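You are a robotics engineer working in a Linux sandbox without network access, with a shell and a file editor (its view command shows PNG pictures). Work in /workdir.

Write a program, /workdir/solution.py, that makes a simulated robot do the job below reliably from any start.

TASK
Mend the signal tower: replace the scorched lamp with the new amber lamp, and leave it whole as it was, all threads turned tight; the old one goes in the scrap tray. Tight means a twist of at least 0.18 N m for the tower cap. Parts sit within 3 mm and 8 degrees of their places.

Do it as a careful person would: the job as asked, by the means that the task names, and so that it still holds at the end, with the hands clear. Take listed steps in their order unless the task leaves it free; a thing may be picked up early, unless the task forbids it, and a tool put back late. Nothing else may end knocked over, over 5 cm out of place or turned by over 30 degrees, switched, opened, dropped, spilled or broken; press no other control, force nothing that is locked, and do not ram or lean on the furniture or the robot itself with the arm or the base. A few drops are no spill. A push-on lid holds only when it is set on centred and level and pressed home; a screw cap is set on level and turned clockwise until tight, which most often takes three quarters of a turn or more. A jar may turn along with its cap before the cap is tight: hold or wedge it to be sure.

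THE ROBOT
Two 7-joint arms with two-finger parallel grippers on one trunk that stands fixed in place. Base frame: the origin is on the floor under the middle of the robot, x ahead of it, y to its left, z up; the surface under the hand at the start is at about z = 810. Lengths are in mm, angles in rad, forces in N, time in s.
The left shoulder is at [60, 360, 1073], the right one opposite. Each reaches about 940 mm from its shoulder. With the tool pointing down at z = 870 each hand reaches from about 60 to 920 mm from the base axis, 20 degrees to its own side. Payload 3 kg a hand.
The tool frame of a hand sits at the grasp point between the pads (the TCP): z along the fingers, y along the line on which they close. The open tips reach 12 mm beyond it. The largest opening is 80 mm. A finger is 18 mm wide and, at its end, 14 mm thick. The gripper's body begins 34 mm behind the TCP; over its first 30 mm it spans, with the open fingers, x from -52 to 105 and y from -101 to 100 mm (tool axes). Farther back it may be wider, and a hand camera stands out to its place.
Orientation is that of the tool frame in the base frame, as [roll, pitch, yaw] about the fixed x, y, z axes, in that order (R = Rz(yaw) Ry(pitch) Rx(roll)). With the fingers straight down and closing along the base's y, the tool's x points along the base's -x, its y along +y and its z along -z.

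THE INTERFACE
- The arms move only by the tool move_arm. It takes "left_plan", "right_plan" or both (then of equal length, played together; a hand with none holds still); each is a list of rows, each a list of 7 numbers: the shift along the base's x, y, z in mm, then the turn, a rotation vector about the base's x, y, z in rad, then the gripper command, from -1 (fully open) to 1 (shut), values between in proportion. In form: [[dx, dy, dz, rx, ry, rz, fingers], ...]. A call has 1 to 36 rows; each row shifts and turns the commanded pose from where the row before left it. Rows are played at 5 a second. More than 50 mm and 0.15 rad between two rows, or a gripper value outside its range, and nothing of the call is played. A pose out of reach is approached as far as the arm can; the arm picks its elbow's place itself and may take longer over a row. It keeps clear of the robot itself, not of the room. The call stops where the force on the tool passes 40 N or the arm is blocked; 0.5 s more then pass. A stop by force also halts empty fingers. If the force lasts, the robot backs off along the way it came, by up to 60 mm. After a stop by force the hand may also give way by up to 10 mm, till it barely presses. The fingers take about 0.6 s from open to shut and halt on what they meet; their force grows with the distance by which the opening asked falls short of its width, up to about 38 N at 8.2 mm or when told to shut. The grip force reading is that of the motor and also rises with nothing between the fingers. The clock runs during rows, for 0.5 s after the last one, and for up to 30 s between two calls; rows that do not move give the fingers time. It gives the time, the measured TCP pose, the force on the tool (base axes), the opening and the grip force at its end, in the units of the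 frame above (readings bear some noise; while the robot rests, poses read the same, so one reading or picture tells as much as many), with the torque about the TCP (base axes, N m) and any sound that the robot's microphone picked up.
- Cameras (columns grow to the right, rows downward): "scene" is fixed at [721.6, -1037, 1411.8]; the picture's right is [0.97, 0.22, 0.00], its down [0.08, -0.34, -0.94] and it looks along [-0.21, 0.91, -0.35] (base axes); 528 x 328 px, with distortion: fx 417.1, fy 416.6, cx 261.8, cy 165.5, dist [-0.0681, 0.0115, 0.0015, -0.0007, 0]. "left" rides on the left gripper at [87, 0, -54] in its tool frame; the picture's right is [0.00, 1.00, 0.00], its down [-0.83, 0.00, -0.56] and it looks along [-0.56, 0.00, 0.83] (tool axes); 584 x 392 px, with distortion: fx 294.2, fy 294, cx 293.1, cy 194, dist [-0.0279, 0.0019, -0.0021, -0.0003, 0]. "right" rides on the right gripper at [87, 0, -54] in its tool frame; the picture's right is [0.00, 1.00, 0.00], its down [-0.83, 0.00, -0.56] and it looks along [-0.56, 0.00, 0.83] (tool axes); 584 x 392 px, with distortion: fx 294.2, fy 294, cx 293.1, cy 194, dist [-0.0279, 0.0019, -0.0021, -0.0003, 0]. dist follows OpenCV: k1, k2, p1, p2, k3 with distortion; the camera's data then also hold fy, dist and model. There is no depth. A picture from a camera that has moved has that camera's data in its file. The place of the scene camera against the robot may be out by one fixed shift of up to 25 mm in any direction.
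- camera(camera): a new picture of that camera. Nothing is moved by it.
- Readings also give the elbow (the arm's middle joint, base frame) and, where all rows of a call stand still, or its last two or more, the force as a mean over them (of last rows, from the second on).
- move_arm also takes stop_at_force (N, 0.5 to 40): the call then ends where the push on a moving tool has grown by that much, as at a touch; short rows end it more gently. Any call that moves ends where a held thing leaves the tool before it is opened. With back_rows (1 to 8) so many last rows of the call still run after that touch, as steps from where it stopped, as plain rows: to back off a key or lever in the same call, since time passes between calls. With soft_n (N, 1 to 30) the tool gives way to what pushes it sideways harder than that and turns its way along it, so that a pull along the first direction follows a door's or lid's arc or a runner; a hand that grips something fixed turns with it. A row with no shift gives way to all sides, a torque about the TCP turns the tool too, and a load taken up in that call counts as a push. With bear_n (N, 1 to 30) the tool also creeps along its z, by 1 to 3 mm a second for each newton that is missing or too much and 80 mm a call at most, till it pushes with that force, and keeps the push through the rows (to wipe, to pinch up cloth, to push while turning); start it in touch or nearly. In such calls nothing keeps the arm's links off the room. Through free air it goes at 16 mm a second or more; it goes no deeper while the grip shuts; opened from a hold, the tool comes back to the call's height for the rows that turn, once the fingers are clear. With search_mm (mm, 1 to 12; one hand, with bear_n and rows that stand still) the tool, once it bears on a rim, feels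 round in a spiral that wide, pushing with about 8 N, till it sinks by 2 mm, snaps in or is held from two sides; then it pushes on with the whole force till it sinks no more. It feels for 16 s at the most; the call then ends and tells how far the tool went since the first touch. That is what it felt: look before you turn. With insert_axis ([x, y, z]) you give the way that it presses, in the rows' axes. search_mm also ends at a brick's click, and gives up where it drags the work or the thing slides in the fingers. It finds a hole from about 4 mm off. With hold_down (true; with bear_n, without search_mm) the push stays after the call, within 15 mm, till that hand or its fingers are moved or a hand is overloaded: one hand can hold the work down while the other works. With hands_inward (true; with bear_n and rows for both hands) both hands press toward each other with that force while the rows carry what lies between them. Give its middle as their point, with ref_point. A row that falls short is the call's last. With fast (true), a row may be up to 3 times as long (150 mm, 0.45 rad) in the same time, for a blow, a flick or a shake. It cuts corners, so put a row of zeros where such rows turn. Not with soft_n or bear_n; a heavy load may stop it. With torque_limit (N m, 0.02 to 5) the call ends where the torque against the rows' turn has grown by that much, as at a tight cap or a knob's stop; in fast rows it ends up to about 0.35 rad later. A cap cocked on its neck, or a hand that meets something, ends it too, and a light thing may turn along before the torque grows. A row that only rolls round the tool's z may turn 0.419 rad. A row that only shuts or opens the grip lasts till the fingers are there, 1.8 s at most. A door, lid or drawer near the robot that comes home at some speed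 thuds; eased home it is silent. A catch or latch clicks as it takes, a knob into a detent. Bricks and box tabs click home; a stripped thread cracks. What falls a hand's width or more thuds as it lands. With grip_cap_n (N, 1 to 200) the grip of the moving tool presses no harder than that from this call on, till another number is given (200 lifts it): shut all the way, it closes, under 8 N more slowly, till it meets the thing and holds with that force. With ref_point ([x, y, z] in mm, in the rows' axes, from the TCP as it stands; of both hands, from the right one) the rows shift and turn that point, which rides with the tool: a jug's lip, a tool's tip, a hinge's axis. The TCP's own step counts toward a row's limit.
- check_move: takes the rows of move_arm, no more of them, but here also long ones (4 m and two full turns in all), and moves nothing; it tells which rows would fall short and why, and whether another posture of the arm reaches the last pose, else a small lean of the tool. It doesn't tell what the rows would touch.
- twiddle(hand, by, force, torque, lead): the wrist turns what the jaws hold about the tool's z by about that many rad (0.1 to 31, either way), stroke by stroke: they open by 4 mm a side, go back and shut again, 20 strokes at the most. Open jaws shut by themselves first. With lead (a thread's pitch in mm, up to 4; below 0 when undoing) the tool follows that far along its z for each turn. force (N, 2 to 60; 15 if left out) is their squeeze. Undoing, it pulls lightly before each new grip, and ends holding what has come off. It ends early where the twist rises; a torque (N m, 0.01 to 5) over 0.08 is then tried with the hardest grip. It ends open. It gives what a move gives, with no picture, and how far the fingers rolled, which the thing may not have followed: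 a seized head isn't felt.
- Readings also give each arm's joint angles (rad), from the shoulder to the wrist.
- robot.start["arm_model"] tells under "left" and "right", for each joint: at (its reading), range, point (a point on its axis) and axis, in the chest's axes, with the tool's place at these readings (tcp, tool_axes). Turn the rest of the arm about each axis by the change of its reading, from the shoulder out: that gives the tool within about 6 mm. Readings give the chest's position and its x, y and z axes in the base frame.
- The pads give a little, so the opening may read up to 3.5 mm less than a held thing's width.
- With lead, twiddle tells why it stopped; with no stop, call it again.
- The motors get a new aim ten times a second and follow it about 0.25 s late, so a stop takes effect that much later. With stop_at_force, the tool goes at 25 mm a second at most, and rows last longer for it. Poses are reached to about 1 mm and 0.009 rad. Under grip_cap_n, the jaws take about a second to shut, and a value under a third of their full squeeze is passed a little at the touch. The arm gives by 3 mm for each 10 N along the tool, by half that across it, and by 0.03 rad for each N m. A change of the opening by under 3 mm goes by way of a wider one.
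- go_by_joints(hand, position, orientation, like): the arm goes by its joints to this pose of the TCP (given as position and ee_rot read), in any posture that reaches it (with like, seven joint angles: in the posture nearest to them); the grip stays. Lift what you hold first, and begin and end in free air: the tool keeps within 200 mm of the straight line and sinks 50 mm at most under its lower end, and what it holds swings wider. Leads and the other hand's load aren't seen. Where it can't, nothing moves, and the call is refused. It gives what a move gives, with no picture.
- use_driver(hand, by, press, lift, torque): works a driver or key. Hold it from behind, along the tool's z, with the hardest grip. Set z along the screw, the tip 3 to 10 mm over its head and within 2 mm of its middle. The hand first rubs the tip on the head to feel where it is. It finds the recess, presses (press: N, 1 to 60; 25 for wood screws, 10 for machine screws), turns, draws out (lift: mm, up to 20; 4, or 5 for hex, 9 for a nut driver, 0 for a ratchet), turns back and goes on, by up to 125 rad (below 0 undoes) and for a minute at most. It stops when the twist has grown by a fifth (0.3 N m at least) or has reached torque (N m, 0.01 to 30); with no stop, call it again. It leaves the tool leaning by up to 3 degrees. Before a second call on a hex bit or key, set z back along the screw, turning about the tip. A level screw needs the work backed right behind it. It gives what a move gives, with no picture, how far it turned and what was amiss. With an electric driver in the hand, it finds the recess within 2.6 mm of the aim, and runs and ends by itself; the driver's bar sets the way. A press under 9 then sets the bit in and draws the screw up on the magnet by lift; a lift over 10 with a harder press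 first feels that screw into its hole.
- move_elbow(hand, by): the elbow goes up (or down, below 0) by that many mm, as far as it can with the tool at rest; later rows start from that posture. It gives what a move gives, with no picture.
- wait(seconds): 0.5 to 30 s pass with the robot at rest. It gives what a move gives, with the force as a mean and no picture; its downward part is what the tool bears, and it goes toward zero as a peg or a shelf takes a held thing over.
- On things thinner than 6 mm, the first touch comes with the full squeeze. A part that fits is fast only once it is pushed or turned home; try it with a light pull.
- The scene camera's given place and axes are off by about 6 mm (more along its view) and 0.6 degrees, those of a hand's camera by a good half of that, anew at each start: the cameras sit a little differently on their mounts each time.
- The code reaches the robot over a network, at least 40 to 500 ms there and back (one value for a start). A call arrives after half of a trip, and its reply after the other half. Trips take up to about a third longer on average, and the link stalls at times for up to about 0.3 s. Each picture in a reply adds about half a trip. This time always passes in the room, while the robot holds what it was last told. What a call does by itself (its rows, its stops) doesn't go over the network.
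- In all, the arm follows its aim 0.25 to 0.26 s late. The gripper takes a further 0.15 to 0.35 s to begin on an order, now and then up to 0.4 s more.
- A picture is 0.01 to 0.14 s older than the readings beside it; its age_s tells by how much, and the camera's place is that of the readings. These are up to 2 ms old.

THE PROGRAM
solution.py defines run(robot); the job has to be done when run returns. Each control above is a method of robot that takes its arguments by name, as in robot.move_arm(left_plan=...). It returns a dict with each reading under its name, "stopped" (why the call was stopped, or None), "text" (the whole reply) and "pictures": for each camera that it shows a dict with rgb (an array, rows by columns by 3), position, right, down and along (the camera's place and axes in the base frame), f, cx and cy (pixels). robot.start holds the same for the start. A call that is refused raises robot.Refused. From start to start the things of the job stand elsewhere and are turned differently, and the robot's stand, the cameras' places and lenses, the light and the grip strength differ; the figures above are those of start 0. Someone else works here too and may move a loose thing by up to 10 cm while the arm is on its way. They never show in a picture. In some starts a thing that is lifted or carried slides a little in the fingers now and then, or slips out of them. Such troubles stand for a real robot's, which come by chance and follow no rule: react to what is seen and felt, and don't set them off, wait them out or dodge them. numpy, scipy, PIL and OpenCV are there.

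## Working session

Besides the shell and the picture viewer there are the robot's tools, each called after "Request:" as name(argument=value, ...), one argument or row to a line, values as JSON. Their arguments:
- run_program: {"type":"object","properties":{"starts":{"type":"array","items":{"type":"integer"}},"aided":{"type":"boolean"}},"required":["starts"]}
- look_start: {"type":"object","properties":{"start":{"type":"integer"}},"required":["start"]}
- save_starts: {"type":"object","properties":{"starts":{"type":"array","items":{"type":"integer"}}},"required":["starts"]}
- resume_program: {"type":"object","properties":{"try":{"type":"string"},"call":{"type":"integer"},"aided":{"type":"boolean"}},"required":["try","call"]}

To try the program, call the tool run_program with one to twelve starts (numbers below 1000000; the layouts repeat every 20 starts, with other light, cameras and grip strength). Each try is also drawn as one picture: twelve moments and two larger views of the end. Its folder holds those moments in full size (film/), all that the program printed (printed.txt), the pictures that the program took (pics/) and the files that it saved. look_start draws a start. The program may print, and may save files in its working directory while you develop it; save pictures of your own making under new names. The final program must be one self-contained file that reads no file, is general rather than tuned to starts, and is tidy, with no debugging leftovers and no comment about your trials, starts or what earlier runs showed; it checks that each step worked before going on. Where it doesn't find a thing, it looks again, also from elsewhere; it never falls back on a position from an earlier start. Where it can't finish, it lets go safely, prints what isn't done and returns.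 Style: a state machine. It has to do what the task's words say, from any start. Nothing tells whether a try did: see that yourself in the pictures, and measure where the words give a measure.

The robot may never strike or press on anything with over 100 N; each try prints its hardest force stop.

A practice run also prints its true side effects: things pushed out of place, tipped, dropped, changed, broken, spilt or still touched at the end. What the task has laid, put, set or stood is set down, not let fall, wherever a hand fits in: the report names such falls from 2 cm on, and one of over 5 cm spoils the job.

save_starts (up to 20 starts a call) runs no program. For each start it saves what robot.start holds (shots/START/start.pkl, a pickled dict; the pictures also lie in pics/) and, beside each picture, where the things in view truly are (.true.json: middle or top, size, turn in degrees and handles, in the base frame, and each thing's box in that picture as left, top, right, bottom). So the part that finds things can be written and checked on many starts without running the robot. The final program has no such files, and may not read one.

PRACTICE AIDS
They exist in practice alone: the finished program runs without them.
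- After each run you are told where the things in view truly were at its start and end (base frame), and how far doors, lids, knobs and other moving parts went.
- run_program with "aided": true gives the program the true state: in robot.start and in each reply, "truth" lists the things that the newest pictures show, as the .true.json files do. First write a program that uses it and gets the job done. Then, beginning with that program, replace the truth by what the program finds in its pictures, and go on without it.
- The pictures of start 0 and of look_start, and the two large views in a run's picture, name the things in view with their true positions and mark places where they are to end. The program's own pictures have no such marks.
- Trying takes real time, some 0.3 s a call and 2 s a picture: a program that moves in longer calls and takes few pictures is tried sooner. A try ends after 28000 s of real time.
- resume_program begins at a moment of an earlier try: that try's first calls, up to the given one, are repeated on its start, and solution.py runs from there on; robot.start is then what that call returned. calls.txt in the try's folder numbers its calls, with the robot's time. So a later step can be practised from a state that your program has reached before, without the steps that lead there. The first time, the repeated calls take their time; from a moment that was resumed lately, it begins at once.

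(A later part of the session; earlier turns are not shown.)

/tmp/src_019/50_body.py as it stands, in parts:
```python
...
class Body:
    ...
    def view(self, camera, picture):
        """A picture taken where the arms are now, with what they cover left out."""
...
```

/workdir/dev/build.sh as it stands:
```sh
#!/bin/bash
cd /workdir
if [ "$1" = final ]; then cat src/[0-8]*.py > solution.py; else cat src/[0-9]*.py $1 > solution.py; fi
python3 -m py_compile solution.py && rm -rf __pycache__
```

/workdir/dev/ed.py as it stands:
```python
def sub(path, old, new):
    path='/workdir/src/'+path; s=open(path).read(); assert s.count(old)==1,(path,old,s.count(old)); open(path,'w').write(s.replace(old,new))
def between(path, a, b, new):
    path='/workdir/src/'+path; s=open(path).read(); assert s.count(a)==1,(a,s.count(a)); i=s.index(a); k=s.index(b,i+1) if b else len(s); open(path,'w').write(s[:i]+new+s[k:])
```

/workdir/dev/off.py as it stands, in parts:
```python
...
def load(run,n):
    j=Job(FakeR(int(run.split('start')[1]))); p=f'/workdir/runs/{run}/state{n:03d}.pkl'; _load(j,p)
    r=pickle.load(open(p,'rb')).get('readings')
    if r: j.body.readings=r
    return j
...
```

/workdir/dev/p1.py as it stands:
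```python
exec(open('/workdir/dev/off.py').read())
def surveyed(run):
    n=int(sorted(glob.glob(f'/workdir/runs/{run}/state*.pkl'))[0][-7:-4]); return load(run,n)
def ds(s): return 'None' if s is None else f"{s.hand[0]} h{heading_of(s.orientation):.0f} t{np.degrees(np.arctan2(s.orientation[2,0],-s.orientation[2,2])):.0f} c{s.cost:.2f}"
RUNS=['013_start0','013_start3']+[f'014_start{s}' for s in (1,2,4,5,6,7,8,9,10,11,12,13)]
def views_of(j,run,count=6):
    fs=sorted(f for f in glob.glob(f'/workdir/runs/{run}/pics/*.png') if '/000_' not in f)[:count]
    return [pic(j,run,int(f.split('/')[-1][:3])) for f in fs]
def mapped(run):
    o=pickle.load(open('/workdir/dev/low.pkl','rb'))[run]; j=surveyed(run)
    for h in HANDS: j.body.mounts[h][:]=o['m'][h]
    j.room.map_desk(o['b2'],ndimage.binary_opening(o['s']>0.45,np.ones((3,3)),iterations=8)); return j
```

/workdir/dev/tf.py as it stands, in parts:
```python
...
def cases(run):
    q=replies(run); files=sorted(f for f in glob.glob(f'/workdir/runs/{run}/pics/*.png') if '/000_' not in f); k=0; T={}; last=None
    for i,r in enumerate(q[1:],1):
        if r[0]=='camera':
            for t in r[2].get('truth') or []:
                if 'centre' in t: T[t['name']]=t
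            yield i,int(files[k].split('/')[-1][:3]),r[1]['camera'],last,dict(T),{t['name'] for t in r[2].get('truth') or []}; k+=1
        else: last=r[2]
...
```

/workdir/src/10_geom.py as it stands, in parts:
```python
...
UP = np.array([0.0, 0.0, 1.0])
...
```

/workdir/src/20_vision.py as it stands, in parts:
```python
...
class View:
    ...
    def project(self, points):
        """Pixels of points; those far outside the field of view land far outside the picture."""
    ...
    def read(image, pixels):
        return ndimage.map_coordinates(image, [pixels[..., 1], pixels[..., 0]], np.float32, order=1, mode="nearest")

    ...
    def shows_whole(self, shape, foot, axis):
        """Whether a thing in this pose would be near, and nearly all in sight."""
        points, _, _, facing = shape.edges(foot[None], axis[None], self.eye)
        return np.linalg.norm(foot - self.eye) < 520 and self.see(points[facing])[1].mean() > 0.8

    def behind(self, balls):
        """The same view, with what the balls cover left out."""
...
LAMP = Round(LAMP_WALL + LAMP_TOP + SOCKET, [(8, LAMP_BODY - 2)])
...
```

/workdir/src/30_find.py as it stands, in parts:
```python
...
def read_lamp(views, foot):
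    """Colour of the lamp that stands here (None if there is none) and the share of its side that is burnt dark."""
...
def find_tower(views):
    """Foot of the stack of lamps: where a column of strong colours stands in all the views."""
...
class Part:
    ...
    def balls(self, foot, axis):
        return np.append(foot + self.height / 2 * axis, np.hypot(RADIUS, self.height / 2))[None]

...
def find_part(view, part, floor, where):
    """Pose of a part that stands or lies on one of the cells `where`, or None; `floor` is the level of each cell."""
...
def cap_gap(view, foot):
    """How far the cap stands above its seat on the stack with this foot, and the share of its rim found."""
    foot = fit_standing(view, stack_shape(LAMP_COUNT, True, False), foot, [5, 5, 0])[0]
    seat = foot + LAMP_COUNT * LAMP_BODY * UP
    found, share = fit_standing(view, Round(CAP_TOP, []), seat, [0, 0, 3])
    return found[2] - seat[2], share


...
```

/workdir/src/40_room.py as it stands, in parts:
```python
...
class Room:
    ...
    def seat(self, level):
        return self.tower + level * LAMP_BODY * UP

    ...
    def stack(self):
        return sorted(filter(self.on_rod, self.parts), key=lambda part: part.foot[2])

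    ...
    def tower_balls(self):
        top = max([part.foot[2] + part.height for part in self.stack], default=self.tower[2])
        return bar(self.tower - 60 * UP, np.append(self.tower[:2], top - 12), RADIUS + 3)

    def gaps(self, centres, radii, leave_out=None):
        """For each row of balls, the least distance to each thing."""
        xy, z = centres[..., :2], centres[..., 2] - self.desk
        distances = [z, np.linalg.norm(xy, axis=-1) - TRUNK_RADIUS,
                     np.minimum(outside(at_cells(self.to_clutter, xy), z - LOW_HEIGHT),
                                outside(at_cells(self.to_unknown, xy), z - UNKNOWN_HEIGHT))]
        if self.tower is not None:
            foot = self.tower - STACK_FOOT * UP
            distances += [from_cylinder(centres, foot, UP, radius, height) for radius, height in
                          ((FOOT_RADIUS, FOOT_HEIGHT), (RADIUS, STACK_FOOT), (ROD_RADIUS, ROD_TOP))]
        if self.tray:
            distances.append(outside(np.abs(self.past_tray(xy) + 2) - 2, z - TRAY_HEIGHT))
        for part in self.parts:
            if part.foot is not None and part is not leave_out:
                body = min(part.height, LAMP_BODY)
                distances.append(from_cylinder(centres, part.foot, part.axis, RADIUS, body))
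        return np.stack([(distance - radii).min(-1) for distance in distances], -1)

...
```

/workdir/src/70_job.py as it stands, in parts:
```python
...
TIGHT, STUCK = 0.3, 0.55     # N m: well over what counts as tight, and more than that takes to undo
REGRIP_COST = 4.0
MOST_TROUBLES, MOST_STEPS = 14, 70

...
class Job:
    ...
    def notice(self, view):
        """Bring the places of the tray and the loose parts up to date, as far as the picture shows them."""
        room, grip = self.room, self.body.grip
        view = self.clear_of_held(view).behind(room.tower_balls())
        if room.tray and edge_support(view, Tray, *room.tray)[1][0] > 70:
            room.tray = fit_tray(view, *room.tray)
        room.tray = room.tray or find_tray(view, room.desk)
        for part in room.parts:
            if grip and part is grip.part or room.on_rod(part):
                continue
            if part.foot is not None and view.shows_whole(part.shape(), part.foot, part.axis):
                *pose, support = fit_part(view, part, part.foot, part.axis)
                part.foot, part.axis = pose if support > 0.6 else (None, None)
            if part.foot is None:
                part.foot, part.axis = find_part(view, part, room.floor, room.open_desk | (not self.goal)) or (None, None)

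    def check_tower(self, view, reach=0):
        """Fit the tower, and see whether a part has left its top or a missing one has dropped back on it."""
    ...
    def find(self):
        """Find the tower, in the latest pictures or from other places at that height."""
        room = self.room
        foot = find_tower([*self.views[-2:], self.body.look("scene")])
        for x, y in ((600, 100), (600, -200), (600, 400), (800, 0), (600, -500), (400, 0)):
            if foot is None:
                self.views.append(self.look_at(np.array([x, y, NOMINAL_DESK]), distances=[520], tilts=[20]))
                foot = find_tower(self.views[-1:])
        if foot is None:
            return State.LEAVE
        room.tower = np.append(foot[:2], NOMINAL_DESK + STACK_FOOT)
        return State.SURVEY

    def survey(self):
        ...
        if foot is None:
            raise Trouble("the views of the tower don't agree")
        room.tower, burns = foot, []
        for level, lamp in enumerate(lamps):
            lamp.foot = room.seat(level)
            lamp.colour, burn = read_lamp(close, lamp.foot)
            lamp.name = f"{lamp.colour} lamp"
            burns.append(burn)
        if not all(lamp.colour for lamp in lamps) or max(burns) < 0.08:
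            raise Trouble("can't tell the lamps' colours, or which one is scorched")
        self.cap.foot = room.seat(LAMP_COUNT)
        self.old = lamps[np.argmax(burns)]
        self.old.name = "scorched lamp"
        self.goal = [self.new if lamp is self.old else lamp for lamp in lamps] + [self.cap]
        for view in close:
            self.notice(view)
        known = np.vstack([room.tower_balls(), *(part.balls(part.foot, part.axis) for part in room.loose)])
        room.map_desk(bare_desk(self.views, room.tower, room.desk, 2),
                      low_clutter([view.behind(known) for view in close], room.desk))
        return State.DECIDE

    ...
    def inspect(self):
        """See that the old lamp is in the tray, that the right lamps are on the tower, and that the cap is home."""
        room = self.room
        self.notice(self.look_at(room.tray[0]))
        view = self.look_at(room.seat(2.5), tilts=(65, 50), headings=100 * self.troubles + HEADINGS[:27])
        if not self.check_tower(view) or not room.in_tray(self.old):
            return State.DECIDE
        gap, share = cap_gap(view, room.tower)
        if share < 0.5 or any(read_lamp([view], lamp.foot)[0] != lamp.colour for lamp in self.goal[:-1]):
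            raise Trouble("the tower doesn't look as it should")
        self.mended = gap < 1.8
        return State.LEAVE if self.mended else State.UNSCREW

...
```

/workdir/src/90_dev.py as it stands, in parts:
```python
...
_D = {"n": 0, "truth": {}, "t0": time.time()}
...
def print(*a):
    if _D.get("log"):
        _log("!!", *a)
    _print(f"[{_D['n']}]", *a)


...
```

```bash
cd /workdir; python3 - <<'EOF'
exec(open('/workdir/dev/ed.py').read())
f='70_job.py'
sub(f,'''        room = self.room
        foot = find_tower([*self''','''        room = self.room
        for mount in self.body.mounts.values():
            mount[:] = 0
        foot = find_tower([*self''')
EOF
dev/build.sh; cat > dev/t5.py <<'EOF'
exec(open('/workdir/dev/tf.py').read().split("if __name__")[0])
for run in ('016_start1',):
    j=load(run,int(sorted(glob.glob(f'/workdir/runs/{run}/state*.pkl'))[0][-7:-4])); room=j.room
    for i,n,h,last,T,seen in cases(run):
        if n not in (44,52,107,118,346,13): continue
        j.body.readings=last; t0=time.time()
        v=j.body.view(h,camlib.load(glob.glob(f'/workdir/runs/{run}/pics/{n:03d}_[lr]*.png')[0]))
        print(n,j.check_tower(v,112 if n==107 else 0),room.tower,cap_gap(v,room.tower),_D.pop('shares'),time.time()-t0)
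        j.notice(v)
        print([(p.name,p.foot) for p in room.loose],room.tray,time.time()-t0)
EOF
timeout 550 python3 -u dev/t5.py | grep -v '^\[  0'; cat dev/fake.py | head -60
```

```text
13 True [729.9  30.1 895. ] (np.float64(-0.05654722080612373), np.float64(0.95)) ['standing:0.88', 'standing:0.95', 'gap:0.95'] 1.058995246887207
[('new lamp', array([789.8, 133.8, 810. ]))] (array([ 750.6, -203.9,  810. ]), array([0.1, 1. , 0. ])) 1.4548490047454834
# kinematic dry run up to the first camera call
exec(open('dev/base.py').read())
class R:
    class Refused(Exception): pass
    def __init__(s,n): s.start=pickle.load(open(f'shots/{n}/start.pkl','rb')); s.st=dict(s.start,stopped=None)
    def go_by_joints(s,hand,position,orientation,like):
        print(' J',hand,np.round(position),np.round(like,2)); s.st=dict(s.st,**{hand+'_position':position,hand+'_ee_rot':orientation,hand+'_joint angles':like}); return s.st
    def wait(s,seconds): return s.st
    def camera(s,camera): return s.start
for n in map(int,sys.argv[1:]):
    t=time.time(); j=Job(R(n)); j.find(); print(j.planner.rest, time.time()-t)
    try: j.survey()
    except Trouble as e: print(e)
    print(time.time()-t)Traceback (most recent call last):
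  File "/workdir/dev/t5.py", line 8, in <module>
    print(n,j.check_tower(v,112 if n==107 else 0),room.tower,cap_gap(v,room.tower),_D.pop('shares'),time.time()-t0)
            ~~~~~~~~~~~~~^^^^^^^^^^^^^^^^^^^^^^^^
  File "<string>", line 67, in g
  File "/workdir/src/70_job.py", line 142, in check_tower
    raise Trouble("the tower doesn't look as it should")
Trouble: the tower doesn't look as it should
```

```bash
cd /workdir; sed -i 's/(44,52,107/(52,107/' dev/t5.py; timeout 550 python3 -u dev/t5.py | grep -v '^\[  0'
```

```text
13 True [729.9  30.1 895. ] (np.float64(-0.05654722080612373), np.float64(0.95)) ['standing:0.88', 'standing:0.95', 'gap:0.95'] 1.0796945095062256
[('new lamp', array([789.8, 133.8, 810. ]))] (array([ 750.6, -203.9,  810. ]), array([0.1, 1. , 0. ])) 1.4671728610992432
52 True [731.4  32.5 895. ] (np.float64(0.3849447869699816), np.float64(0.475)) ['standing:0.76', 'standing:0.47', 'gap:0.47'] 1.3523902893066406
[('new lamp', array([790.6, 134.2, 810. ]))] (array([ 750.6, -203.9,  810. ]), array([0.1, 1. , 0. ])) 1.6235160827636719
107 True [730.   33.7 895. ] (np.float64(2.295106976004945), np.float64(1.0)) ['standing:0.78', 'standing:1.00', 'gap:1.00'] 5.8767006397247314
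[('new lamp', array([790.1, 133.6, 810. ]))] (array([ 751.2, -203.4,  810. ]), array([0.1, 1. , 0. ])) 6.306208610534668
118 True [729.8  34.4 895. ] (np.float64(3.0875790095903994), np.float64(0.45)) ['standing:0.73', 'standing:0.45', 'gap:0.45'] 1.3634836673736572
[('new lamp', array([790.7, 134.3, 810. ]))] (array([ 751.2, -203.4,  810. ]), array([0.1, 1. , 0. ])) 1.6215150356292725
346 True [724.6  36.3 895. ] (np.float64(0.06457817446585068), np.float64(1.0)) ['standing:0.89', 'standing:1.00', 'gap:1.00'] 1.0402605533599854
[('new lamp', array([ 740.1, -200.1,  814. ]))] (array([ 751.2, -203.8,  810. ]), array([0.1, 1. , 0. ])) 1.9798526763916016
```

```bash
cd /workdir; cat > dev/t5.py <<'EOF'
exec(open('/workdir/dev/p1.py').read())
ims=[]
for run in RUNS[:8]+['016_start1','016_start6']:
    j=surveyed(run); vs=views_of(j,run)
    print(run,[ '%.2f'%read_lamp([v],j.room.seat(2))[1] for v in vs], 'others max %.2f'%max(read_lamp([v],j.room.seat(l))[1] for v in vs for l in (0,1,3)),
      'new',['%.2f'%read_lamp([v],j.new.foot)[1] for v in vs if j.new.foot is not None and v.behind(j.room.tower_balls()).shows_whole(LAMP,j.new.foot,UP)])
    if len(ims)<12:
      for v in vs:
        c=v.project(j.room.seat(2.5)).astype(int); ims.append(cv2.resize(np.pad(v.rgb,((60,60),(60,60),(0,0)))[c[1]:c[1]+120,c[0]:c[0]+120,::-1],(180,180)))
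cv2.imwrite('dev/m.png',np.vstack([np.hstack(ims[:6]),np.hstack(ims[6:12])]))
EOF
timeout 550 python3 -u dev/t5.py | grep -v '^\[  0'
```

```text
013_start0 ['0.24', '0.18', '0.32', '0.18', '0.17', '0.23'] others max 0.00 new ['0.00', '0.00', '0.00', '0.00']
013_start3 ['0.26', '0.18', '0.35', '0.18', '0.21', '0.22'] others max 0.00 new ['0.05', '0.00', '0.00', '0.00']
014_start1 ['0.00', '0.00', '0.31', '0.17', '0.26', '0.35'] others max 0.00 new ['0.03', '0.00', '0.01', '0.00']
014_start2 ['0.00', '0.00', '0.33', '0.18', '0.26', '0.35'] others max 0.00 new ['0.00', '0.00']
014_start4 ['0.15', '0.29', '0.35', '0.17', '0.28', '0.36'] others max 0.00 new ['0.00', '0.03', '0.00']
014_start5 ['0.27', '0.24', '0.32', '0.17', '0.22', '0.32'] others max 0.04 new ['0.03', '0.00', '0.06']
014_start6 ['0.00', '0.00', '0.36', '0.17', '0.23', '0.35'] others max 0.00 new ['0.10', '0.17', '0.05']
014_start7 ['0.17', '0.21', '0.32', '0.17', '0.28', '0.36'] others max 0.00 new ['0.00', '0.00']
016_start1 ['0.22', '0.21', '0.32', '0.18', '0.26', '0.33'] others max 0.00 new ['0.03', '0.00', '0.00', '0.00']
016_start6 ['0.26', '0.22', '0.36', '0.17', '0.24', '0.36'] others max 0.00 new ['0.00', '0.05', '0.00', '0.06']
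```

View /workdir/dev/m.png

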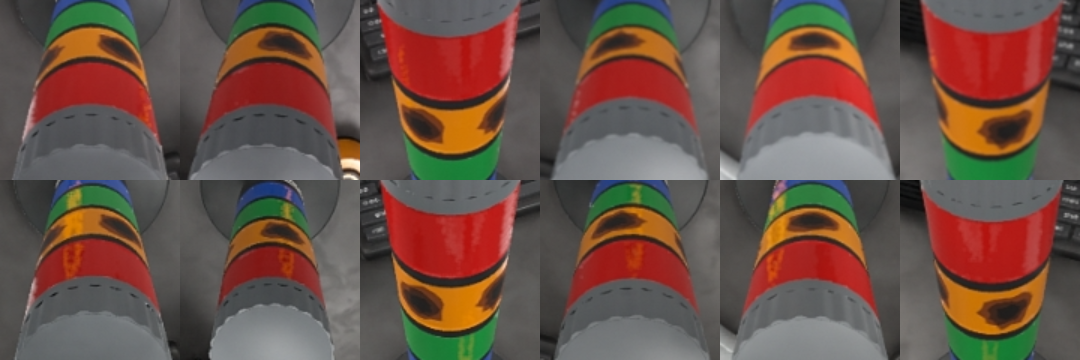

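```bash
cd /workdir; python3 - <<'EOF'
exec(open('/workdir/dev/ed.py').read())
f='70_job.py'
sub(f,'''                part.foot, part.axis = find_part(view, part, room.floor, room.open_desk | (not self.goal)) or (None, None)
''','''                pose = find_part(view.behind(room.known_balls()), part, room.floor, room.open_desk | (not self.goal))
                part.foot, part.axis = pose or (None, None)
''')
sub(f,'''        known = np.vstack([room.tower_balls(), *(part.balls(part.foot, part.axis) for part in room.loose)])
''','')
sub(f,'view.behind(known) for','view.behind(room.known_balls()) for')
sub('40_room.py','''    def gaps(self, centres''','''    def known_balls(self):
        return np.vstack([self.tower_balls(), *(part.balls(part.foot, part.axis) for part in self.loose)])

    def gaps(self, centres''')
sub(f,'''        if share < 0.5 or any(read_lamp([view], lamp.foot)[0] != lamp.colour for lamp in self.goal[:-1]):
''','''        colours, burns = zip(*(read_lamp([view], lamp.foot) for lamp in room.stack[:-1]))
        if share < 0.5 or list(colours) != [lamp.colour for lamp in self.goal[:-1]] or max(burns) > BURNT:
''')
sub(f,'max(burns) < 0.08:','max(burns) < BURNT:')
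sub(f,'REGRIP_COST = 4.0\n','BURNT = 0.11                 # share of a lamp\'s side\nREGRIP_COST = 4.0\n')
EOF
dev/build.sh
```

```text
(no output)
```

Request:
run_program(
  starts=[20,22,24,27,28,29],
  aided=true,
)

```text
start 20: the program ran to its end; ended at 223 s after 82 calls; force stops 0; side effects: st cap is still touched; picture: runs/020_start20/film.png
truly, at the start (base frame, mm): blue lamp middle [580.0, 80.0, 916.0], turned -90.0 degrees; green lamp middle [580.0, 80.0, 954.0], turned -90.0 degrees; amber lamp middle [638.0, 248.0, 831.0], turned -41.0 degrees; red lamp middle [580.0, 80.0, 1030.0], turned -90.0 degrees; tower cap middle [580.0, 80.0, 1059.0], turned -90.0 degrees; scorched lamp middle [580.0, 80.0, 992.0], turned -90.0 degrees; scrap tray top [600.0, -150.0, 814.0], turned -93.0 degrees; near mouse wheel middle [800.0, 214.0, 1142.0], turned to 0.0 degrees (shut 0.0, open 360.0); near computer button middle [758.0, 208.0, 1048.0], slid to -0.0 (shut 0.0, open 2.0); near mouse middle [818.0, 237.0, 1137.0], turned -128.0 degrees
truly, at the end (base frame, mm): blue lamp middle [580.0, 80.0, 917.0], turned -91.0 degrees; green lamp middle [580.0, 80.0, 954.0], turned -91.0 degrees; amber lamp middle [638.0, 248.0, 831.0], turned -41.0 degrees; red lamp middle [580.0, 80.0, 1030.0], turned -91.0 degrees; tower cap middle [579.0, 80.0, 1119.0], turned 75.0 degrees; scorched lamp middle [580.0, 80.0, 992.0], turned -91.0 degrees; scrap tray top [600.0, -150.0, 814.0], turned -93.0 degrees; signal tower base middle [580.0, 80.0, 937.0], turned -91.0 degrees; scrap tray middle [600.0, -150.0, 825.0], turned -93.0 degrees; keyboard middle [830.0, -110.0, 823.0], turned -88.0 degrees; microfibre cloth middle [503.0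, -441.0, 829.0]
truly, parts that move: near mouse wheel turns from 0 (shut) to 360 (open) degrees: 0 at the start, 0 to 0 on the way, 0 at the end; near computer button slides from 0 (shut) to 2 (open) mm: -0 at the start, -0 to -0 on the way, -0 at the end; stabiliser button slides from 0 (shut) to 2 (open) mm: -0 at the start, -0 to -0 on the way, -0 at the end
[80] PARK: no clear way for the left arm
[81] RECOVER: no clear way for the left arm
[82] RECOVER: no clear way for the left arm
[82] RECOVER: no clear way for the left arm
[82] RECOVER: no clear way for the left arm
[82] RECOVER: no clear way for the left arm
[82] RECOVER: no clear way for the left arm
[82] RECOVER: no clear way for the left arm
[82] RECOVER: no clear way for the left arm
[82] RECOVER: no clear way for the left arm
[82] RECOVER: no clear way for the left arm
[82] RECOVER: no clear way for the left arm
[82] RECOVER: no clear way for the left arm
[82] RECOVER: no clear way for the left arm
[82] PARK: no clear way for the left arm
[82] PARK: no clear way for the left arm
[82] PARK: no clear way for the left arm
[82] PARK: no clear way for the left arm
[82] Not done: the new lamp is not in its place; the cap is not in its place; the scorched lamp is not in the tray; the cap is not tight; the work has not passed its last check
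[82] END mended False troubles 18 t real 913

start 22: the program ran to its end; ended at 683 s after 274 calls; force stops 0; side effects: none; picture: runs/020_start22/film.png
truly, at the start (base frame, mm): blue lamp middle [730.0, 30.0, 916.0], turned -90.0 degrees; green lamp middle [730.0, 30.0, 954.0], turned -90.0 degrees; amber lamp middle [599.0, 160.0, 831.0], turned 78.0 degrees; red lamp middle [730.0, 30.0, 1030.0], turned -90.0 degrees; tower cap middle [730.0, 30.0, 1059.0], turned -90.0 degrees; scorched lamp middle [730.0, 30.0, 992.0], turned -90.0 degrees; scrap tray top [750.0, -200.0, 814.0], turned -93.0 degrees
truly, at the end (base frame, mm): blue lamp middle [729.0, 31.0, 916.0], turned -93.0 degrees; green lamp middle [730.0, 31.0, 954.0], turned -93.0 degrees; amber lamp middle [729.0, 31.0, 992.0], turned 75.0 degrees; red lamp middle [729.0, 31.0, 1030.0], turned -38.0 degrees; tower cap middle [729.0, 32.0, 1059.0], turned 77.0 degrees; scorched lamp middle [759.0, -204.0, 835.0], turned -119.0 degrees; scrap tray top [750.0, -200.0, 814.0], turned -93.0 degrees
truly, parts that move: near computer button slides from 0 (shut) to 2 (open) mm: -0 at the start, -0 to -0 on the way, -0 at the end; near mouse wheel turns from 0 (shut) to 360 (open) degrees: 0 at the start, 0 to 0 on the way, 0 at the end; stabiliser button slides from 0 (shut) to 2 (open) mm: -0 at the start, -0 to -0 on the way, -0 at the end; near monitor button slides from 0 (shut) to 2 (open) mm: -0 at the start, -0 to -0 on the way, -0 at the end
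[274] The tower is mended.
[274] END mended True troubles 0 t real 1254

start 24: the program ran to its end; ended at 637 s after 274 calls; force stops 0; side effects: none; picture: runs/020_start24/film.png
truly, at the start (base frame, mm): blue lamp middle [680.0, -20.0, 916.0], turned -90.0 degrees; green lamp middle [680.0, -20.0, 954.0], turned -90.0 degrees; amber lamp middle [716.0, 70.0, 831.0], turned 153.0 degrees; red lamp middle [680.0, -20.0, 1030.0], turned -90.0 degrees; tower cap middle [680.0, -20.0, 1059.0], turned -90.0 degrees; scorched lamp middle [680.0, -20.0, 992.0], turned -90.0 degrees; scrap tray top [700.0, -250.0, 814.0], turned -93.0 degrees; near mouse wheel middle [900.0, 114.0, 1142.0], turned to 0.0 degrees (shut 0.0, open 360.0); near computer button middle [858.0, 108.0, 1048.0], slid to -0.0 (shut 0.0, open 2.0); near mouse middle [918.0, 137.0, 1137.0], turned -128.0 degrees
truly, at the end (base frame, mm): blue lamp middle [678.0, -21.0, 916.0], turned -95.0 degrees; green lamp middle [678.0, -21.0, 954.0], turned -94.0 degrees; amber lamp middle [678.0, -21.0, 992.0], turned 133.0 degrees; red lamp middle [678.0, -21.0, 1030.0], turned -96.0 degrees; tower cap middle [678.0, -21.0, 1059.0], turned 92.0 degrees; scorched lamp middle [702.0, -252.0, 835.0], turned -154.0 degrees; scrap tray top [700.0, -250.0, 814.0], turned -93.0 degrees
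truly, parts that move: near mouse wheel turns from 0 (shut) to 360 (open) degrees: 0 at the start, 0 to 0 on the way, 0 at the end; near computer button slides from 0 (shut) to 2 (open) mm: -0 at the start, -0 to -0 on the way, -0 at the end; stabiliser button slides from 0 (shut) to 2 (open) mm: -0 at the start, -0 to -0 on the way, -0 at the end
[274] The tower is mended.
[274] END mended True troubles 0 t real 1279

start 27: the program ran to its end; ended at 667 s after 296 calls; force stops 0; side effects: none; picture: runs/020_start27/film.png
truly, at the start (base frame, mm): blue lamp middle [630.0, 80.0, 916.0], turned -90.0 degrees; green lamp middle [630.0, 80.0, 954.0], turned -90.0 degrees; amber lamp middle [541.0, 262.0, 831.0], turned 45.0 degrees; red lamp middle [630.0, 80.0, 1030.0], turned -90.0 degrees; tower cap middle [630.0, 80.0, 1059.0], turned -90.0 degrees; scorched lamp middle [630.0, 80.0, 992.0], turned -90.0 degrees; scrap tray top [650.0, -150.0, 814.0], turned -93.0 degrees; near mouse wheel middle [850.0, 214.0, 1142.0], turned to 0.0 degrees (shut 0.0, open 360.0); near computer button middle [808.0, 208.0, 1048.0], slid to -0.0 (shut 0.0, open 2.0); near mouse middle [868.0, 237.0, 1137.0], turned -128.0 degrees
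truly, at the end (base frame, mm): blue lamp middle [629.0, 79.0, 916.0], turned -89.0 degrees; green lamp middle [629.0, 79.0, 954.0], turned -89.0 degrees; amber lamp middle [630.0, 79.0, 992.0], turned 7.0 degrees; red lamp middle [630.0, 79.0, 1030.0], turned -100.0 degrees; tower cap middle [629.0, 79.0, 1059.0], turned 110.0 degrees; scorched lamp middle [640.0, -149.0, 835.0], turned -141.0 degrees; scrap tray top [650.0, -150.0, 814.0], turned -93.0 degrees
truly, parts that move: near mouse wheel turns from 0 (shut) to 360 (open) degrees: 0 at the start, 0 to 0 on the way, 0 at the end; near computer button slides from 0 (shut) to 2 (open) mm: -0 at the start, -0 to -0 on the way, -0 at the end; stabiliser button slides from 0 (shut) to 2 (open) mm: -0 at the start, -0 to -0 on the way, -0 at the end; near monitor turns from 0 (shut) to 15 (open) degrees: -0 at the start, -0 to -0 on the way, -0 at the end
[130] SCRAP: the scorched lamp met something before it was down
[144] SCRAP: the scorched lamp met something before it was down
[296] The tower is mended.
[296] END mended True troubles 2 t real 1252

start 28: the program ran to its end; ended at 654 s after 276 calls; force stops 0; side effects: none; picture: runs/020_start28/film.png
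truly, at the start (base frame, mm): blue lamp middle [630.0, -20.0, 916.0], turned -90.0 degrees; green lamp middle [630.0, -20.0, 954.0], turned -90.0 degrees; amber lamp middle [661.0, 159.0, 831.0], turned 48.0 degrees; red lamp middle [630.0, -20.0, 1030.0], turned -90.0 degrees; tower cap middle [630.0, -20.0, 1059.0], turned -90.0 degrees; scorched lamp middle [630.0, -20.0, 992.0], turned -90.0 degrees; scrap tray top [650.0, -250.0, 814.0], turned -93.0 degrees; near mouse wheel middle [850.0, 114.0, 1142.0], turned to 0.0 degrees (shut 0.0, open 360.0); near computer button middle [808.0, 108.0, 1048.0], slid to -0.0 (shut 0.0, open 2.0); near mouse middle [868.0, 137.0, 1137.0], turned -128.0 degrees
truly, at the end (base frame, mm): blue lamp middle [628.0, -19.0, 916.0], turned -93.0 degrees; green lamp middle [628.0, -19.0, 954.0], turned -93.0 degrees; amber lamp middle [628.0, -19.0, 992.0], turned -4.0 degrees; red lamp middle [628.0, -20.0, 1030.0], turned -65.0 degrees; tower cap middle [628.0, -20.0, 1059.0], turned -1.0 degrees; scorched lamp middle [650.0, -254.0, 835.0], turned 69.0 degrees; scrap tray top [650.0, -250.0, 814.0], turned -93.0 degrees
truly, parts that move: near mouse wheel turns from 0 (shut) to 360 (open) degrees: 0 at the start, 0 to 0 on the way, 0 at the end; near computer button slides from 0 (shut) to 2 (open) mm: -0 at the start, -0 to -0 on the way, -0 at the end; stabiliser button slides from 0 (shut) to 2 (open) mm: -0 at the start, -0 to -0 on the way, -0 at the end; near monitor turns from 0 (shut) to 15 (open) degrees: -0 at the start, -0 to -0 on the way, -0 at the end
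[276] The tower is mended.
[276] END mended True troubles 0 t real 1295

start 29: the program ran to its end; ended at 918 s after 390 calls; force stops 0; side effects: none; picture: runs/020_start29/film.png
truly, at the start (base frame, mm): blue lamp middle [630.0, -20.0, 916.0], turned -90.0 degrees; green lamp middle [630.0, -20.0, 954.0], turned -90.0 degrees; amber lamp middle [679.0, 155.0, 831.0], turned -125.0 degrees; red lamp middle [630.0, -20.0, 1030.0], turned -90.0 degrees; tower cap middle [630.0, -20.0, 1059.0], turned -90.0 degrees; scorched lamp middle [630.0, -20.0, 992.0], turned -90.0 degrees; scrap tray top [650.0, -250.0, 814.0], turned -93.0 degrees; near computer button middle [808.0, 108.0, 1048.0], slid to -0.0 (shut 0.0, open 2.0); near mouse middle [868.0, 137.0, 1137.0], turned -128.0 degrees; scrap tray middle [650.0, -250.0, 825.0], turned -93.0 degrees
truly, at the end (base frame, mm): blue lamp middle [629.0, -21.0, 917.0], turned -89.0 degrees; green lamp middle [629.0, -21.0, 954.0], turned -89.0 degrees; amber lamp middle [629.0, -21.0, 992.0], turned -173.0 degrees; red lamp middle [511.0, -141.0, 831.0], turned 2.0 degrees; tower cap middle [517.0, 99.0, 822.0], turned 46.0 degrees; scorched lamp middle [650.0, -254.0, 835.0], turned 70.0 degrees; scrap tray top [650.0, -250.0, 814.0], turned -93.0 degrees
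truly, parts that move: near computer button slides from 0 (shut) to 2 (open) mm: -0 at the start, -0 to -0 on the way, -0 at the end; stabiliser button slides from 0 (shut) to 2 (open) mm: -0 at the start, -0 to -0 on the way, -0 at the end; near mouse wheel turns from 0 (shut) to 360 (open) degrees: 0 at the start, 0 to 0 on the way, 0 at the end; near monitor turns from 0 (shut) to 15 (open) degrees: -0 at the start, -0 to -0 on the way, -0 at the end
[183] THREAD: the red lamp doesn't go down the rod
[199] THREAD: the red lamp doesn't go down the rod
[214] THREAD: the red lamp doesn't go down the rod
[228] THREAD: the red lamp doesn't go down the rod
[243] THREAD: the red lamp doesn't go down the rod
[258] THREAD: the red lamp doesn't go down the rod
[273] THREAD: the red lamp doesn't go down the rod
[287] THREAD: the red lamp doesn't go down the rod
[302] THREAD: the red lamp doesn't go down the rod
[319] THREAD: the red lamp doesn't go down the rod
[333] THREAD: the red lamp doesn't go down the rod
[347] THREAD: the red lamp doesn't go down the rod
[363] THREAD: the red lamp doesn't go down the rod
[378] THREAD: the red lamp doesn't go down the rod
[390] Not done: the red lamp is not in its place; the cap is not in its place; the cap is not tight; the work has not passed its last check
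[390] END mended False troubles 14 t real 1554
```

```bash
cd /workdir; cat dev/lg.sh; dev/lg.sh 020_start29 150 216 210
```

```text
#!/bin/bash
# lg.sh run from to
awk -v a=$2 -v b=$3 '{n=substr($0,2,3)+0; if (n>=a && n<=b) print}' /workdir/runs/$1/log.txt | grep -v "  J \|  C \| parts: " | sed 's/ \+/ /g; s/^\[ *\([0-9]*\) *[0-9]*s\]/\1/' | cut -c1-${4:-150}
150 grip [-19.1 0. 18.2] tilt 45.7 err [0.1 0.3 1.6] tilt 0.1/0 held:0.89
151 M r 1 [ 0.2 0.4 -18.3] r0.00 -> [629.7, -19.6, 1095.0] F [0.4, -0.6, -0.8] Mz 0.03 w 48.1 stop_a=6.0 
152 M r 1 [-0.3 -2. 0.2] r0.00 -> [629.8, -21.8, 1094.9] F [0.0, 0.6, -1.3] Mz -0.01 w 48.1 
153 M r 35 [ 0. 0. -102.1] r0.00 -> [629.4, -21.1, 1067.3] F [0.0, 0.9, -1.1] Mz 0.01 w 48.1 stop_a=3.0 soft_n=1 in row 11 (right hand): the force on the tool changed by as much as was asked; the commanded pose
153 gap 69.5
154 M r 2 [0. 0. 0.] r0.00 -> [628.9, -20.6, 998.5] F [0.4, -0.7, 4.2] Mz -0.02 w 48.1 bear_n=4 search=6 insert=[0, 0, -1] 
155 M r 2 [ 0. 0. -5.7] r0.00 -> [628.8, -20.4, 998.5] F [0.2, -0.1, 1.1] Mz 0.03 w 48.1 stop_a=3.0 soft_n=1 in row 2 (right hand): the force on the tool changed by as much as was asked; the commanded pose now 
155 gap 0.7
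156 M r 1 [0. 0. 0.] r0.00 -> [628.8, -20.4, 998.5] F [-0.5, -0.1, -0.2] Mz 0.01 w 80.1 
157 M r 5 [ 0. 0. 114.5] r0.00 -> [627.8, -19.7, 1114.5] F [0.1, 0.2, 0.4] Mz 0.02 w 80.1 stop_a=6.0 
159 tower [628.8 -20.3 895.3] [-0.2 -0.3 -0.2] standing:1.00 standing:0.27
159 TAKE red lamp
159 go take the red lamp right h-90 t0 cost 0.27
163 TAKE red lamp
163 go take the red lamp right h-150 t-20 cost 0.33
167 M r 1 [ 0.9 -0.9 0. ] r0.00 -> [517.5, -27.6, 897.3] F [0.0, 1.2, 0.3] Mz 0.05 w 80.1 stop_a=6.0 
168 M r 3 [ 0.9 -0.9 -60. ] r0.00 -> [520.5, -30.4, 837.8] F [-0.5, -1.5, -1.2] Mz -0.03 w 80.1 stop_a=6.0 
169 M r 1 [-2.1 1.9 -0.5] r0.01 -> [518.3, -28.0, 837.7] F [-0.3, -0.1, 0.0] Mz 0.0 w 80.1 
170 M r 1 [0. 0. 0.] r0.00 -> [518.5, -28.1, 837.0] F [-0.9, 0.6, 0.3] Mz 0.02 w 49.0 
171 M r 3 [ 0. 0. 60.] r0.00 -> [517.6, -28.8, 896.4] F [-0.2, 0.9, 0.0] Mz 0.0 w 49.0 
171 THREAD 
171 go look from right h-160 t-20 cost 0.77
175 tower [629.7 -20.2 895.3] [ 0.7 -0.2 -0.2] standing:0.92 standing:0.48
175 go set the red lamp on right h-160 t-20 cost 0.44
178 grip [ 6.7 0. 30.9] tilt -26.1 err [ 7.1 3. -4.7] tilt 6.1/0 held:0.64
179 M r 2 [ -7.3 -2.6 -12.7] r0.11 -> [621.6, -22.7, 1100.0] F [0.4, -0.1, -0.3] Mz 0.04 w 49.0 stop_a=6.0 
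180 M r 1 [ 1. -0.1 -0.4] r0.00 -> [623.0, -23.0, 1099.4] F [1.1, -1.1, 0.5] Mz 0.02 w 49.0 
181 M r 22 [ 0. 0. -64.2] r0.00 -> [622.8, -22.7, 1083.7] F [0.3, 0.1, 0.8] Mz 0.02 w 49.0 stop_a=3.0 soft_n=1 in row 7 (right hand): the force on the tool changed by as much as was asked; the commanded pose no
181 gap 43.5
182 M r 2 [0. 0. 0.] r0.00 -> [628.7, -20.4, 1067.0] F [-1.1, 0.4, 1.5] Mz 0.03 w 49.0 bear_n=4 search=6 insert=[0, 0, -1] in row 2 (right hand): it sank and bears again, or is held from two sides; the commande
183 M r 11 [ 0. 0. -31.8] r0.00 -> [628.7, -20.4, 1067.0] F [-0.3, -0.2, 0.6] Mz -0.01 w 49.0 stop_a=3.0 soft_n=1 in row 2 (right hand): the force on the tool changed by as much as was asked; the commanded pose
183 gap 26.8
183 !! THREAD: the red lamp doesn't go down the rod
183 RECOVER 
184 M r 8 [ 0. 0. 56.8] r0.00 -> [628.6, -20.5, 1124.1] F [0.3, -0.3, 0.1] Mz 0.02 w 49.0 soft_n=2 
184 go look from right h-180 t-26 cost 0.91
187 tower [630.6 -20.7 895.3] [ 1.6 -0.7 -0.2] standing:0.96 standing:0.52
187 THREAD 
187 go look from right h-180 t-26 cost 0.76
190 tower [630. -20.7 895.3] [ 1. -0.7 -0.2] standing:0.93 standing:0.51
190 go set the red lamp on right h-170 t-26 cost 0.24
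193 grip [ 6.2 0. 31.8] tilt -26.1 err [ 9. 1.1 -4.4] tilt 0.1/6 held:0.65
194 M r 1 [ -1. 0.2 -16.3] r0.00 -> [620.8, -22.2, 1100.8] F [0.0, 0.0, -0.8] Mz 0.0 w 49.0 stop_a=6.0 
195 M r 1 [ 1. 0.1 -0.7] r0.00 -> [622.4, -21.3, 1099.5] F [-1.2, -0.4, 0.2] Mz 0.0 w 49.0 
196 M r 1 [-0.6 -0.8 0.6] r0.00 -> [622.1, -22.6, 1100.5] F [-0.3, 0.4, 0.1] Mz 0.0 w 49.0 
197 M r 22 [ 0. 0. -64.9] r0.00 -> [622.5, -22.6, 1083.5] F [-1.0, -0.4, 0.9] Mz -0.03 w 49.0 stop_a=3.0 soft_n=1 in row 8 (right hand): the force on the tool changed by as much as was asked; the commanded pose
197 gap 42.9
198 M r 2 [0. 0. 0.] r0.00 -> [628.3, -20.0, 1067.0] F [1.1, 0.6, 1.2] Mz 0.03 w 49.0 bear_n=4 search=6 insert=[0, 0, -1] in row 2 (right hand): it sank and bears again, or is held from two sides; the commanded
199 M r 11 [ 0. 0. -31.3] r0.00 -> [628.4, -20.0, 1067.0] F [-0.3, -0.5, 1.7] Mz 0.02 w 49.0 stop_a=3.0 soft_n=1 in row 2 (right hand): the force on the tool changed by as much as was asked; the commanded pose 
199 gap 26.3
199 !! THREAD: the red lamp doesn't go down the rod
199 RECOVER 
200 M r 8 [ 0. 0. 56.8] r0.00 -> [628.8, -20.4, 1124.6] F [0.4, -0.7, -0.2] Mz 0.0 w 49.0 soft_n=2 
200 go look from right h-160 t-26 cost 0.90
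203 tower [630.4 -20. 895.3] [ 1.4 -0. -0.2] standing:0.97 standing:0.51
203 THREAD 
203 go look from right h-160 t-26 cost 0.75
206 tower [629.9 -20.2 895.3] [ 0.9 -0.2 -0.2] standing:0.94 standing:0.51
206 go set the red lamp on right h-160 t-26 cost 0.21
209 grip [ 6.1 0. 31.5] tilt -26.1 err [ 7.9 3. -4.5] tilt 0.2/6 held:0.55
210 M r 1 [ -0. -0.3 -17.2] r0.00 -> [621.2, -23.1, 1098.9] F [-0.7, -0.6, 0.7] Mz -0.03 w 49.0 stop_a=6.0 
211 M r 1 [0.8 0. 0.9] r0.01 -> [622.6, -23.4, 1100.0] F [-0.3, -0.2, -0.8] Mz 0.0 w 49.0 
212 M r 22 [ 0. 0. -64.6] r0.00 -> [622.6, -23.5, 1083.4] F [0.2, -0.5, 0.0] Mz -0.01 w 49.0 stop_a=3.0 soft_n=1 in row 7 (right hand): the force on the tool changed by as much as was asked; the commanded pose 
212 gap 43.0
213 M r 2 [0. 0. 0.] r0.00 -> [628.8, -20.5, 1066.8] F [0.8, 0.4, 0.8] Mz -0.02 w 48.4 bear_n=4 search=6 insert=[0, 0, -1] in row 2 (right hand): it sank and bears again, or is held from two sides; the commande
214 M r 11 [ 0. 0. -31.4] r0.00 -> [628.8, -20.4, 1066.8] F [-0.4, 0.1, 0.6] Mz 0.01 w 48.4 stop_a=3.0 soft_n=1 in row 2 (right hand): the force on the tool changed by as much as was asked; the commanded pose n
214 gap 26.4
214 !! THREAD: the red lamp doesn't go down the rod
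214 RECOVER 
215 M r 8 [ 0. 0. 57.] r0.00 -> [628.8, -20.4, 1123.9] F [-0.2, 0.1, 0.2] Mz 0.02 w 48.4 soft_n=2 
215 go look from right h-160 t-26 cost 0.89
```

```bash
cd /workdir; dev/lg.sh 020_start27 108 160 210; echo; dev/lg.sh 020_start20 70 82 210 | head -30
```

```text
108 M r 19 [ 0. 0. -55.] r0.00 -> [679.2, 236.3, 838.2] F [-0.2, -0.9, -0.3] Mz 0.04 w 49.3 stop_a=3.0 in row 19 (right hand): the force on the tool changed by as much as was asked; the commanded pose now 
108 gap 0.6
109 M r 1 [0. 0. 0.] r0.00 -> [679.6, 236.2, 838.3] F [-0.2, 0.5, 0.6] Mz -0.04 w 79.5 
110 M r 3 [ 0. 0. 60.] r0.00 -> [679.5, 236.7, 898.7] F [-0.1, 0.7, 1.1] Mz -0.03 w 79.5 stop_a=6.0 
112 TAKE scorched lamp
112 go take the scorched lamp right h30 t40 cost 0.65
116 tower [629.4 79.1 895.9] [-0.6 -0.9 0.4] standing:0.72 standing:0.33
117 M r 1 [-0.6 -0.2 0. ] r0.01 -> [629.0, 79.5, 1114.0] F [0.0, 0.5, 1.3] Mz 0.01 w 79.5 stop_a=6.0 
118 M r 5 [ 0.4 -0.4 -115.1] r0.01 -> [630.1, 77.6, 997.4] F [0.0, 0.1, -0.1] Mz 0.0 w 79.5 stop_a=6.0 
119 M r 1 [-0.7 1.5 1.5] r0.01 -> [629.9, 79.6, 999.4] F [0.5, 0.5, -1.2] Mz -0.03 w 79.5 
120 M r 1 [0. 0. 0.] r0.00 -> [629.3, 80.0, 999.2] F [0.0, -0.4, 0.4] Mz 0.02 w 49.3 
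121 M r 15 [ 0. 0. 114.5] r0.00 -> [629.6, 79.7, 1113.8] F [-0.1, 0.0, -0.1] Mz 0.03 w 49.3 soft_n=2 
121 SCRAP 
121 go look from right h-40 t40 cost 0.93
125 go set a part down right h-180 t40 cost 0.80
128 grip [-19.7 0. 16.5] tilt 45.9 err [2.8 0.1 2.9] tilt 5.9/0 held:0.89
129 M r 2 [ -1.5 -0.1 -12.2] r0.10 -> [648.1, -150.8, 889.7] F [0.4, 0.4, -0.7] Mz 0.01 w 49.3 stop_a=6.0 
130 M r 19 [ 0. 0. -55.] r0.00 -> [648.4, -150.0, 844.7] F [0.4, -0.1, 1.2] Mz 0.02 w 49.3 stop_a=3.0 in row 17 (right hand): the force on the tool changed by as much as was asked; the commanded pose now 
130 gap 5.0
130 !! SCRAP: the scorched lamp met something before it was down
130 RECOVER 
131 M r 9 [ 0. 0. 64.2] r0.00 -> [648.0, -150.6, 908.7] F [0.3, -0.3, 1.0] Mz 0.01 w 49.3 soft_n=2 
131 go look from right h120 t46 cost 0.99
134 tower [630. 79.5 895.9] [ 0. -0.5 0.4] standing:0.90 standing:0.11
134 SCRAP 
134 go look from right h-20 t46 cost 1.02
138 go set a part down right h-10 t46 cost 1.05
141 grip [-18.9 0. 16.7] tilt 45.8 err [-2.2 0.4 2.9] tilt 0.0/6 held:0.89
142 M r 1 [ -0.7 -0.3 -10.4] r0.00 -> [641.8, -150.9, 889.5] F [-0.5, 0.0, -1.7] Mz -0.03 w 49.3 stop_a=6.0 
143 M r 1 [-0.5 0.8 -0.3] r0.00 -> [641.2, -149.9, 889.3] F [-0.4, 0.2, 0.1] Mz -0.02 w 49.3 
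144 M r 19 [ 0. 0. -55.1] r0.00 -> [640.4, -150.2, 844.9] F [-0.3, -0.1, 0.4] Mz 0.02 w 49.3 stop_a=3.0 in row 17 (right hand): the force on the tool changed by as much as was asked; the commanded pose now 
144 gap 5.7
144 !! SCRAP: the scorched lamp met something before it was down
144 RECOVER 
145 M r 8 [ 0. 0. 64.] r0.00 -> [640.1, -149.3, 909.2] F [-1.3, 0.3, -0.1] Mz 0.01 w 49.3 soft_n=2 
145 go look from right h20 t46 cost 0.98
148 tower [630. 79.6 895.9] [ 0. -0.4 0.4] standing:0.86 standing:0.14
148 SCRAP 
148 go look from right h-20 t46 cost 0.93
151 go set a part down right h-20 t46 cost 1.03
154 grip [-19.3 0. 17.2] tilt 45.5 err [-2.2 0.9 3.2] tilt 0.2/5 held:0.89
155 M r 1 [ 0.3 -0.2 -9.7] r0.00 -> [641.7, -150.4, 889.7] F [-0.1, 0.1, -1.0] Mz -0.02 w 49.3 stop_a=6.0 
156 M r 19 [ 0. 0. -54.7] r0.00 -> [641.4, -149.8, 844.7] F [0.3, 0.9, 0.7] Mz -0.02 w 49.3 stop_a=3.0 in row 17 (right hand): the force on the tool changed by as much as was asked; the commanded pose now 
156 gap 4.7
157 M r 1 [0. 0. 0.] r0.00 -> [641.4, -149.7, 844.7] F [-0.5, -0.1, -0.1] Mz -0.05 w 61.4 
158 M r 3 [ 0. 0. 60.] r0.00 -> [641.8, -149.2, 906.3] F [-0.7, 0.2, -0.2] Mz 0.0 w 61.4 stop_a=6.0 
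159 M r 1 [0. 0. 0.] r0.00 -> [641.8, -149.1, 906.2] F [0.1, 0.7, -0.1] Mz 0.01 w 79.6 

70 M r 5 [0. 0. 5.] r0.00 -> [580.2, 80.0, 1066.7] F [0.4, -0.6, 0.2] Mz 0.0 w 49.3 stop_a=4.0 in row 3 (right hand): the force on the tool changed by as much as was asked; the commanded pose now l
71 M r 1 [0. 0. 0.] r0.00 -> [580.3, 80.0, 1066.7] F [0.5, -0.2, 0.7] Mz -0.02 w 79.8 
72 M r 12 [0. 0. 0.] r4.46 -> [579.9, 79.9, 1066.2] F [-0.7, -0.5, 0.1] Mz 0.0 w 79.8 
73 M r 1 [-0.1 0.4 0.1] r0.01 -> [579.2, 80.0, 1067.2] F [0.6, -0.1, 1.0] Mz 0.02 w 79.8 
74 M r 1 [0. 0. 0.] r0.00 -> [579.2, 80.2, 1067.2] F [-0.1, 0.8, -0.2] Mz 0.01 w 49.0 
75 M r 12 [-0. -0. 0.7] r4.46 -> [580.5, 80.6, 1068.4] F [0.5, -0.8, -0.5] Mz -0.05 w 49.0 torque=0.55 
76 M r 2 [0. 0. 0.] r0.00 -> [580.4, 80.6, 1068.2] F [1.8, -0.9, -1.1] Mz -0.01 w 49.0 soft_n=1 
77 M r 5 [0. 0. 5.] r0.00 -> [579.7, 81.1, 1073.7] F [-0.2, -0.6, -0.1] Mz -0.03 w 49.0 stop_a=4.0 
78 M l 1 [0. 0. 0.] r0.00 -> [578.4, 77.1, 883.6] F [0.7, 0.6, 0.4] Mz -0.01 w 80.1 
79 M l 4 [-44.9 -78. 0. ] r0.00 -> [534.3, -1.2, 884.2] F [-0.4, 0.3, 0.6] Mz 0.03 w 80.1 stop_a=6.0 
80 M r 4 [ 0. 0. 28.5] r0.00 -> [580.2, 80.4, 1102.4] F [0.0, 0.6, -0.7] Mz 0.01 w 49.0 soft_n=2 
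80 PARK 
80 go set a part down right h0 t0 cost 0.70
80 !! PARK: no clear way for the left arm
80 RECOVER 
81 M r 3 [ 0. 0. 21.8] r0.00 -> [579.8, 80.4, 1123.6] F [-0.6, 0.9, -0.1] Mz 0.06 w 49.0 soft_n=2 
81 go look from right h-80 t0 cost 1.00
81 !! RECOVER: no clear way for the left arm
81 RECOVER 
82 M r 1 [0. 0. 0.6] r0.00 -> [579.7, 80.7, 1124.5] F [0.0, 0.3, -1.0] Mz 0.03 w 49.0 soft_n=2 
82 go look from right h-80 t0 cost 1.00
82 !! RECOVER: no clear way for the left arm
82 RECOVER 
82 go look from right h-80 t0 cost 1.00
82 !! RECOVER: no clear way for the left arm
82 RECOVER 
82 go look from right h-80 t0 cost 1.00
82 !! RECOVER: no clear way for the left arm
82 RECOVER 
82 go look from right h-140 t0 cost 1.02
```

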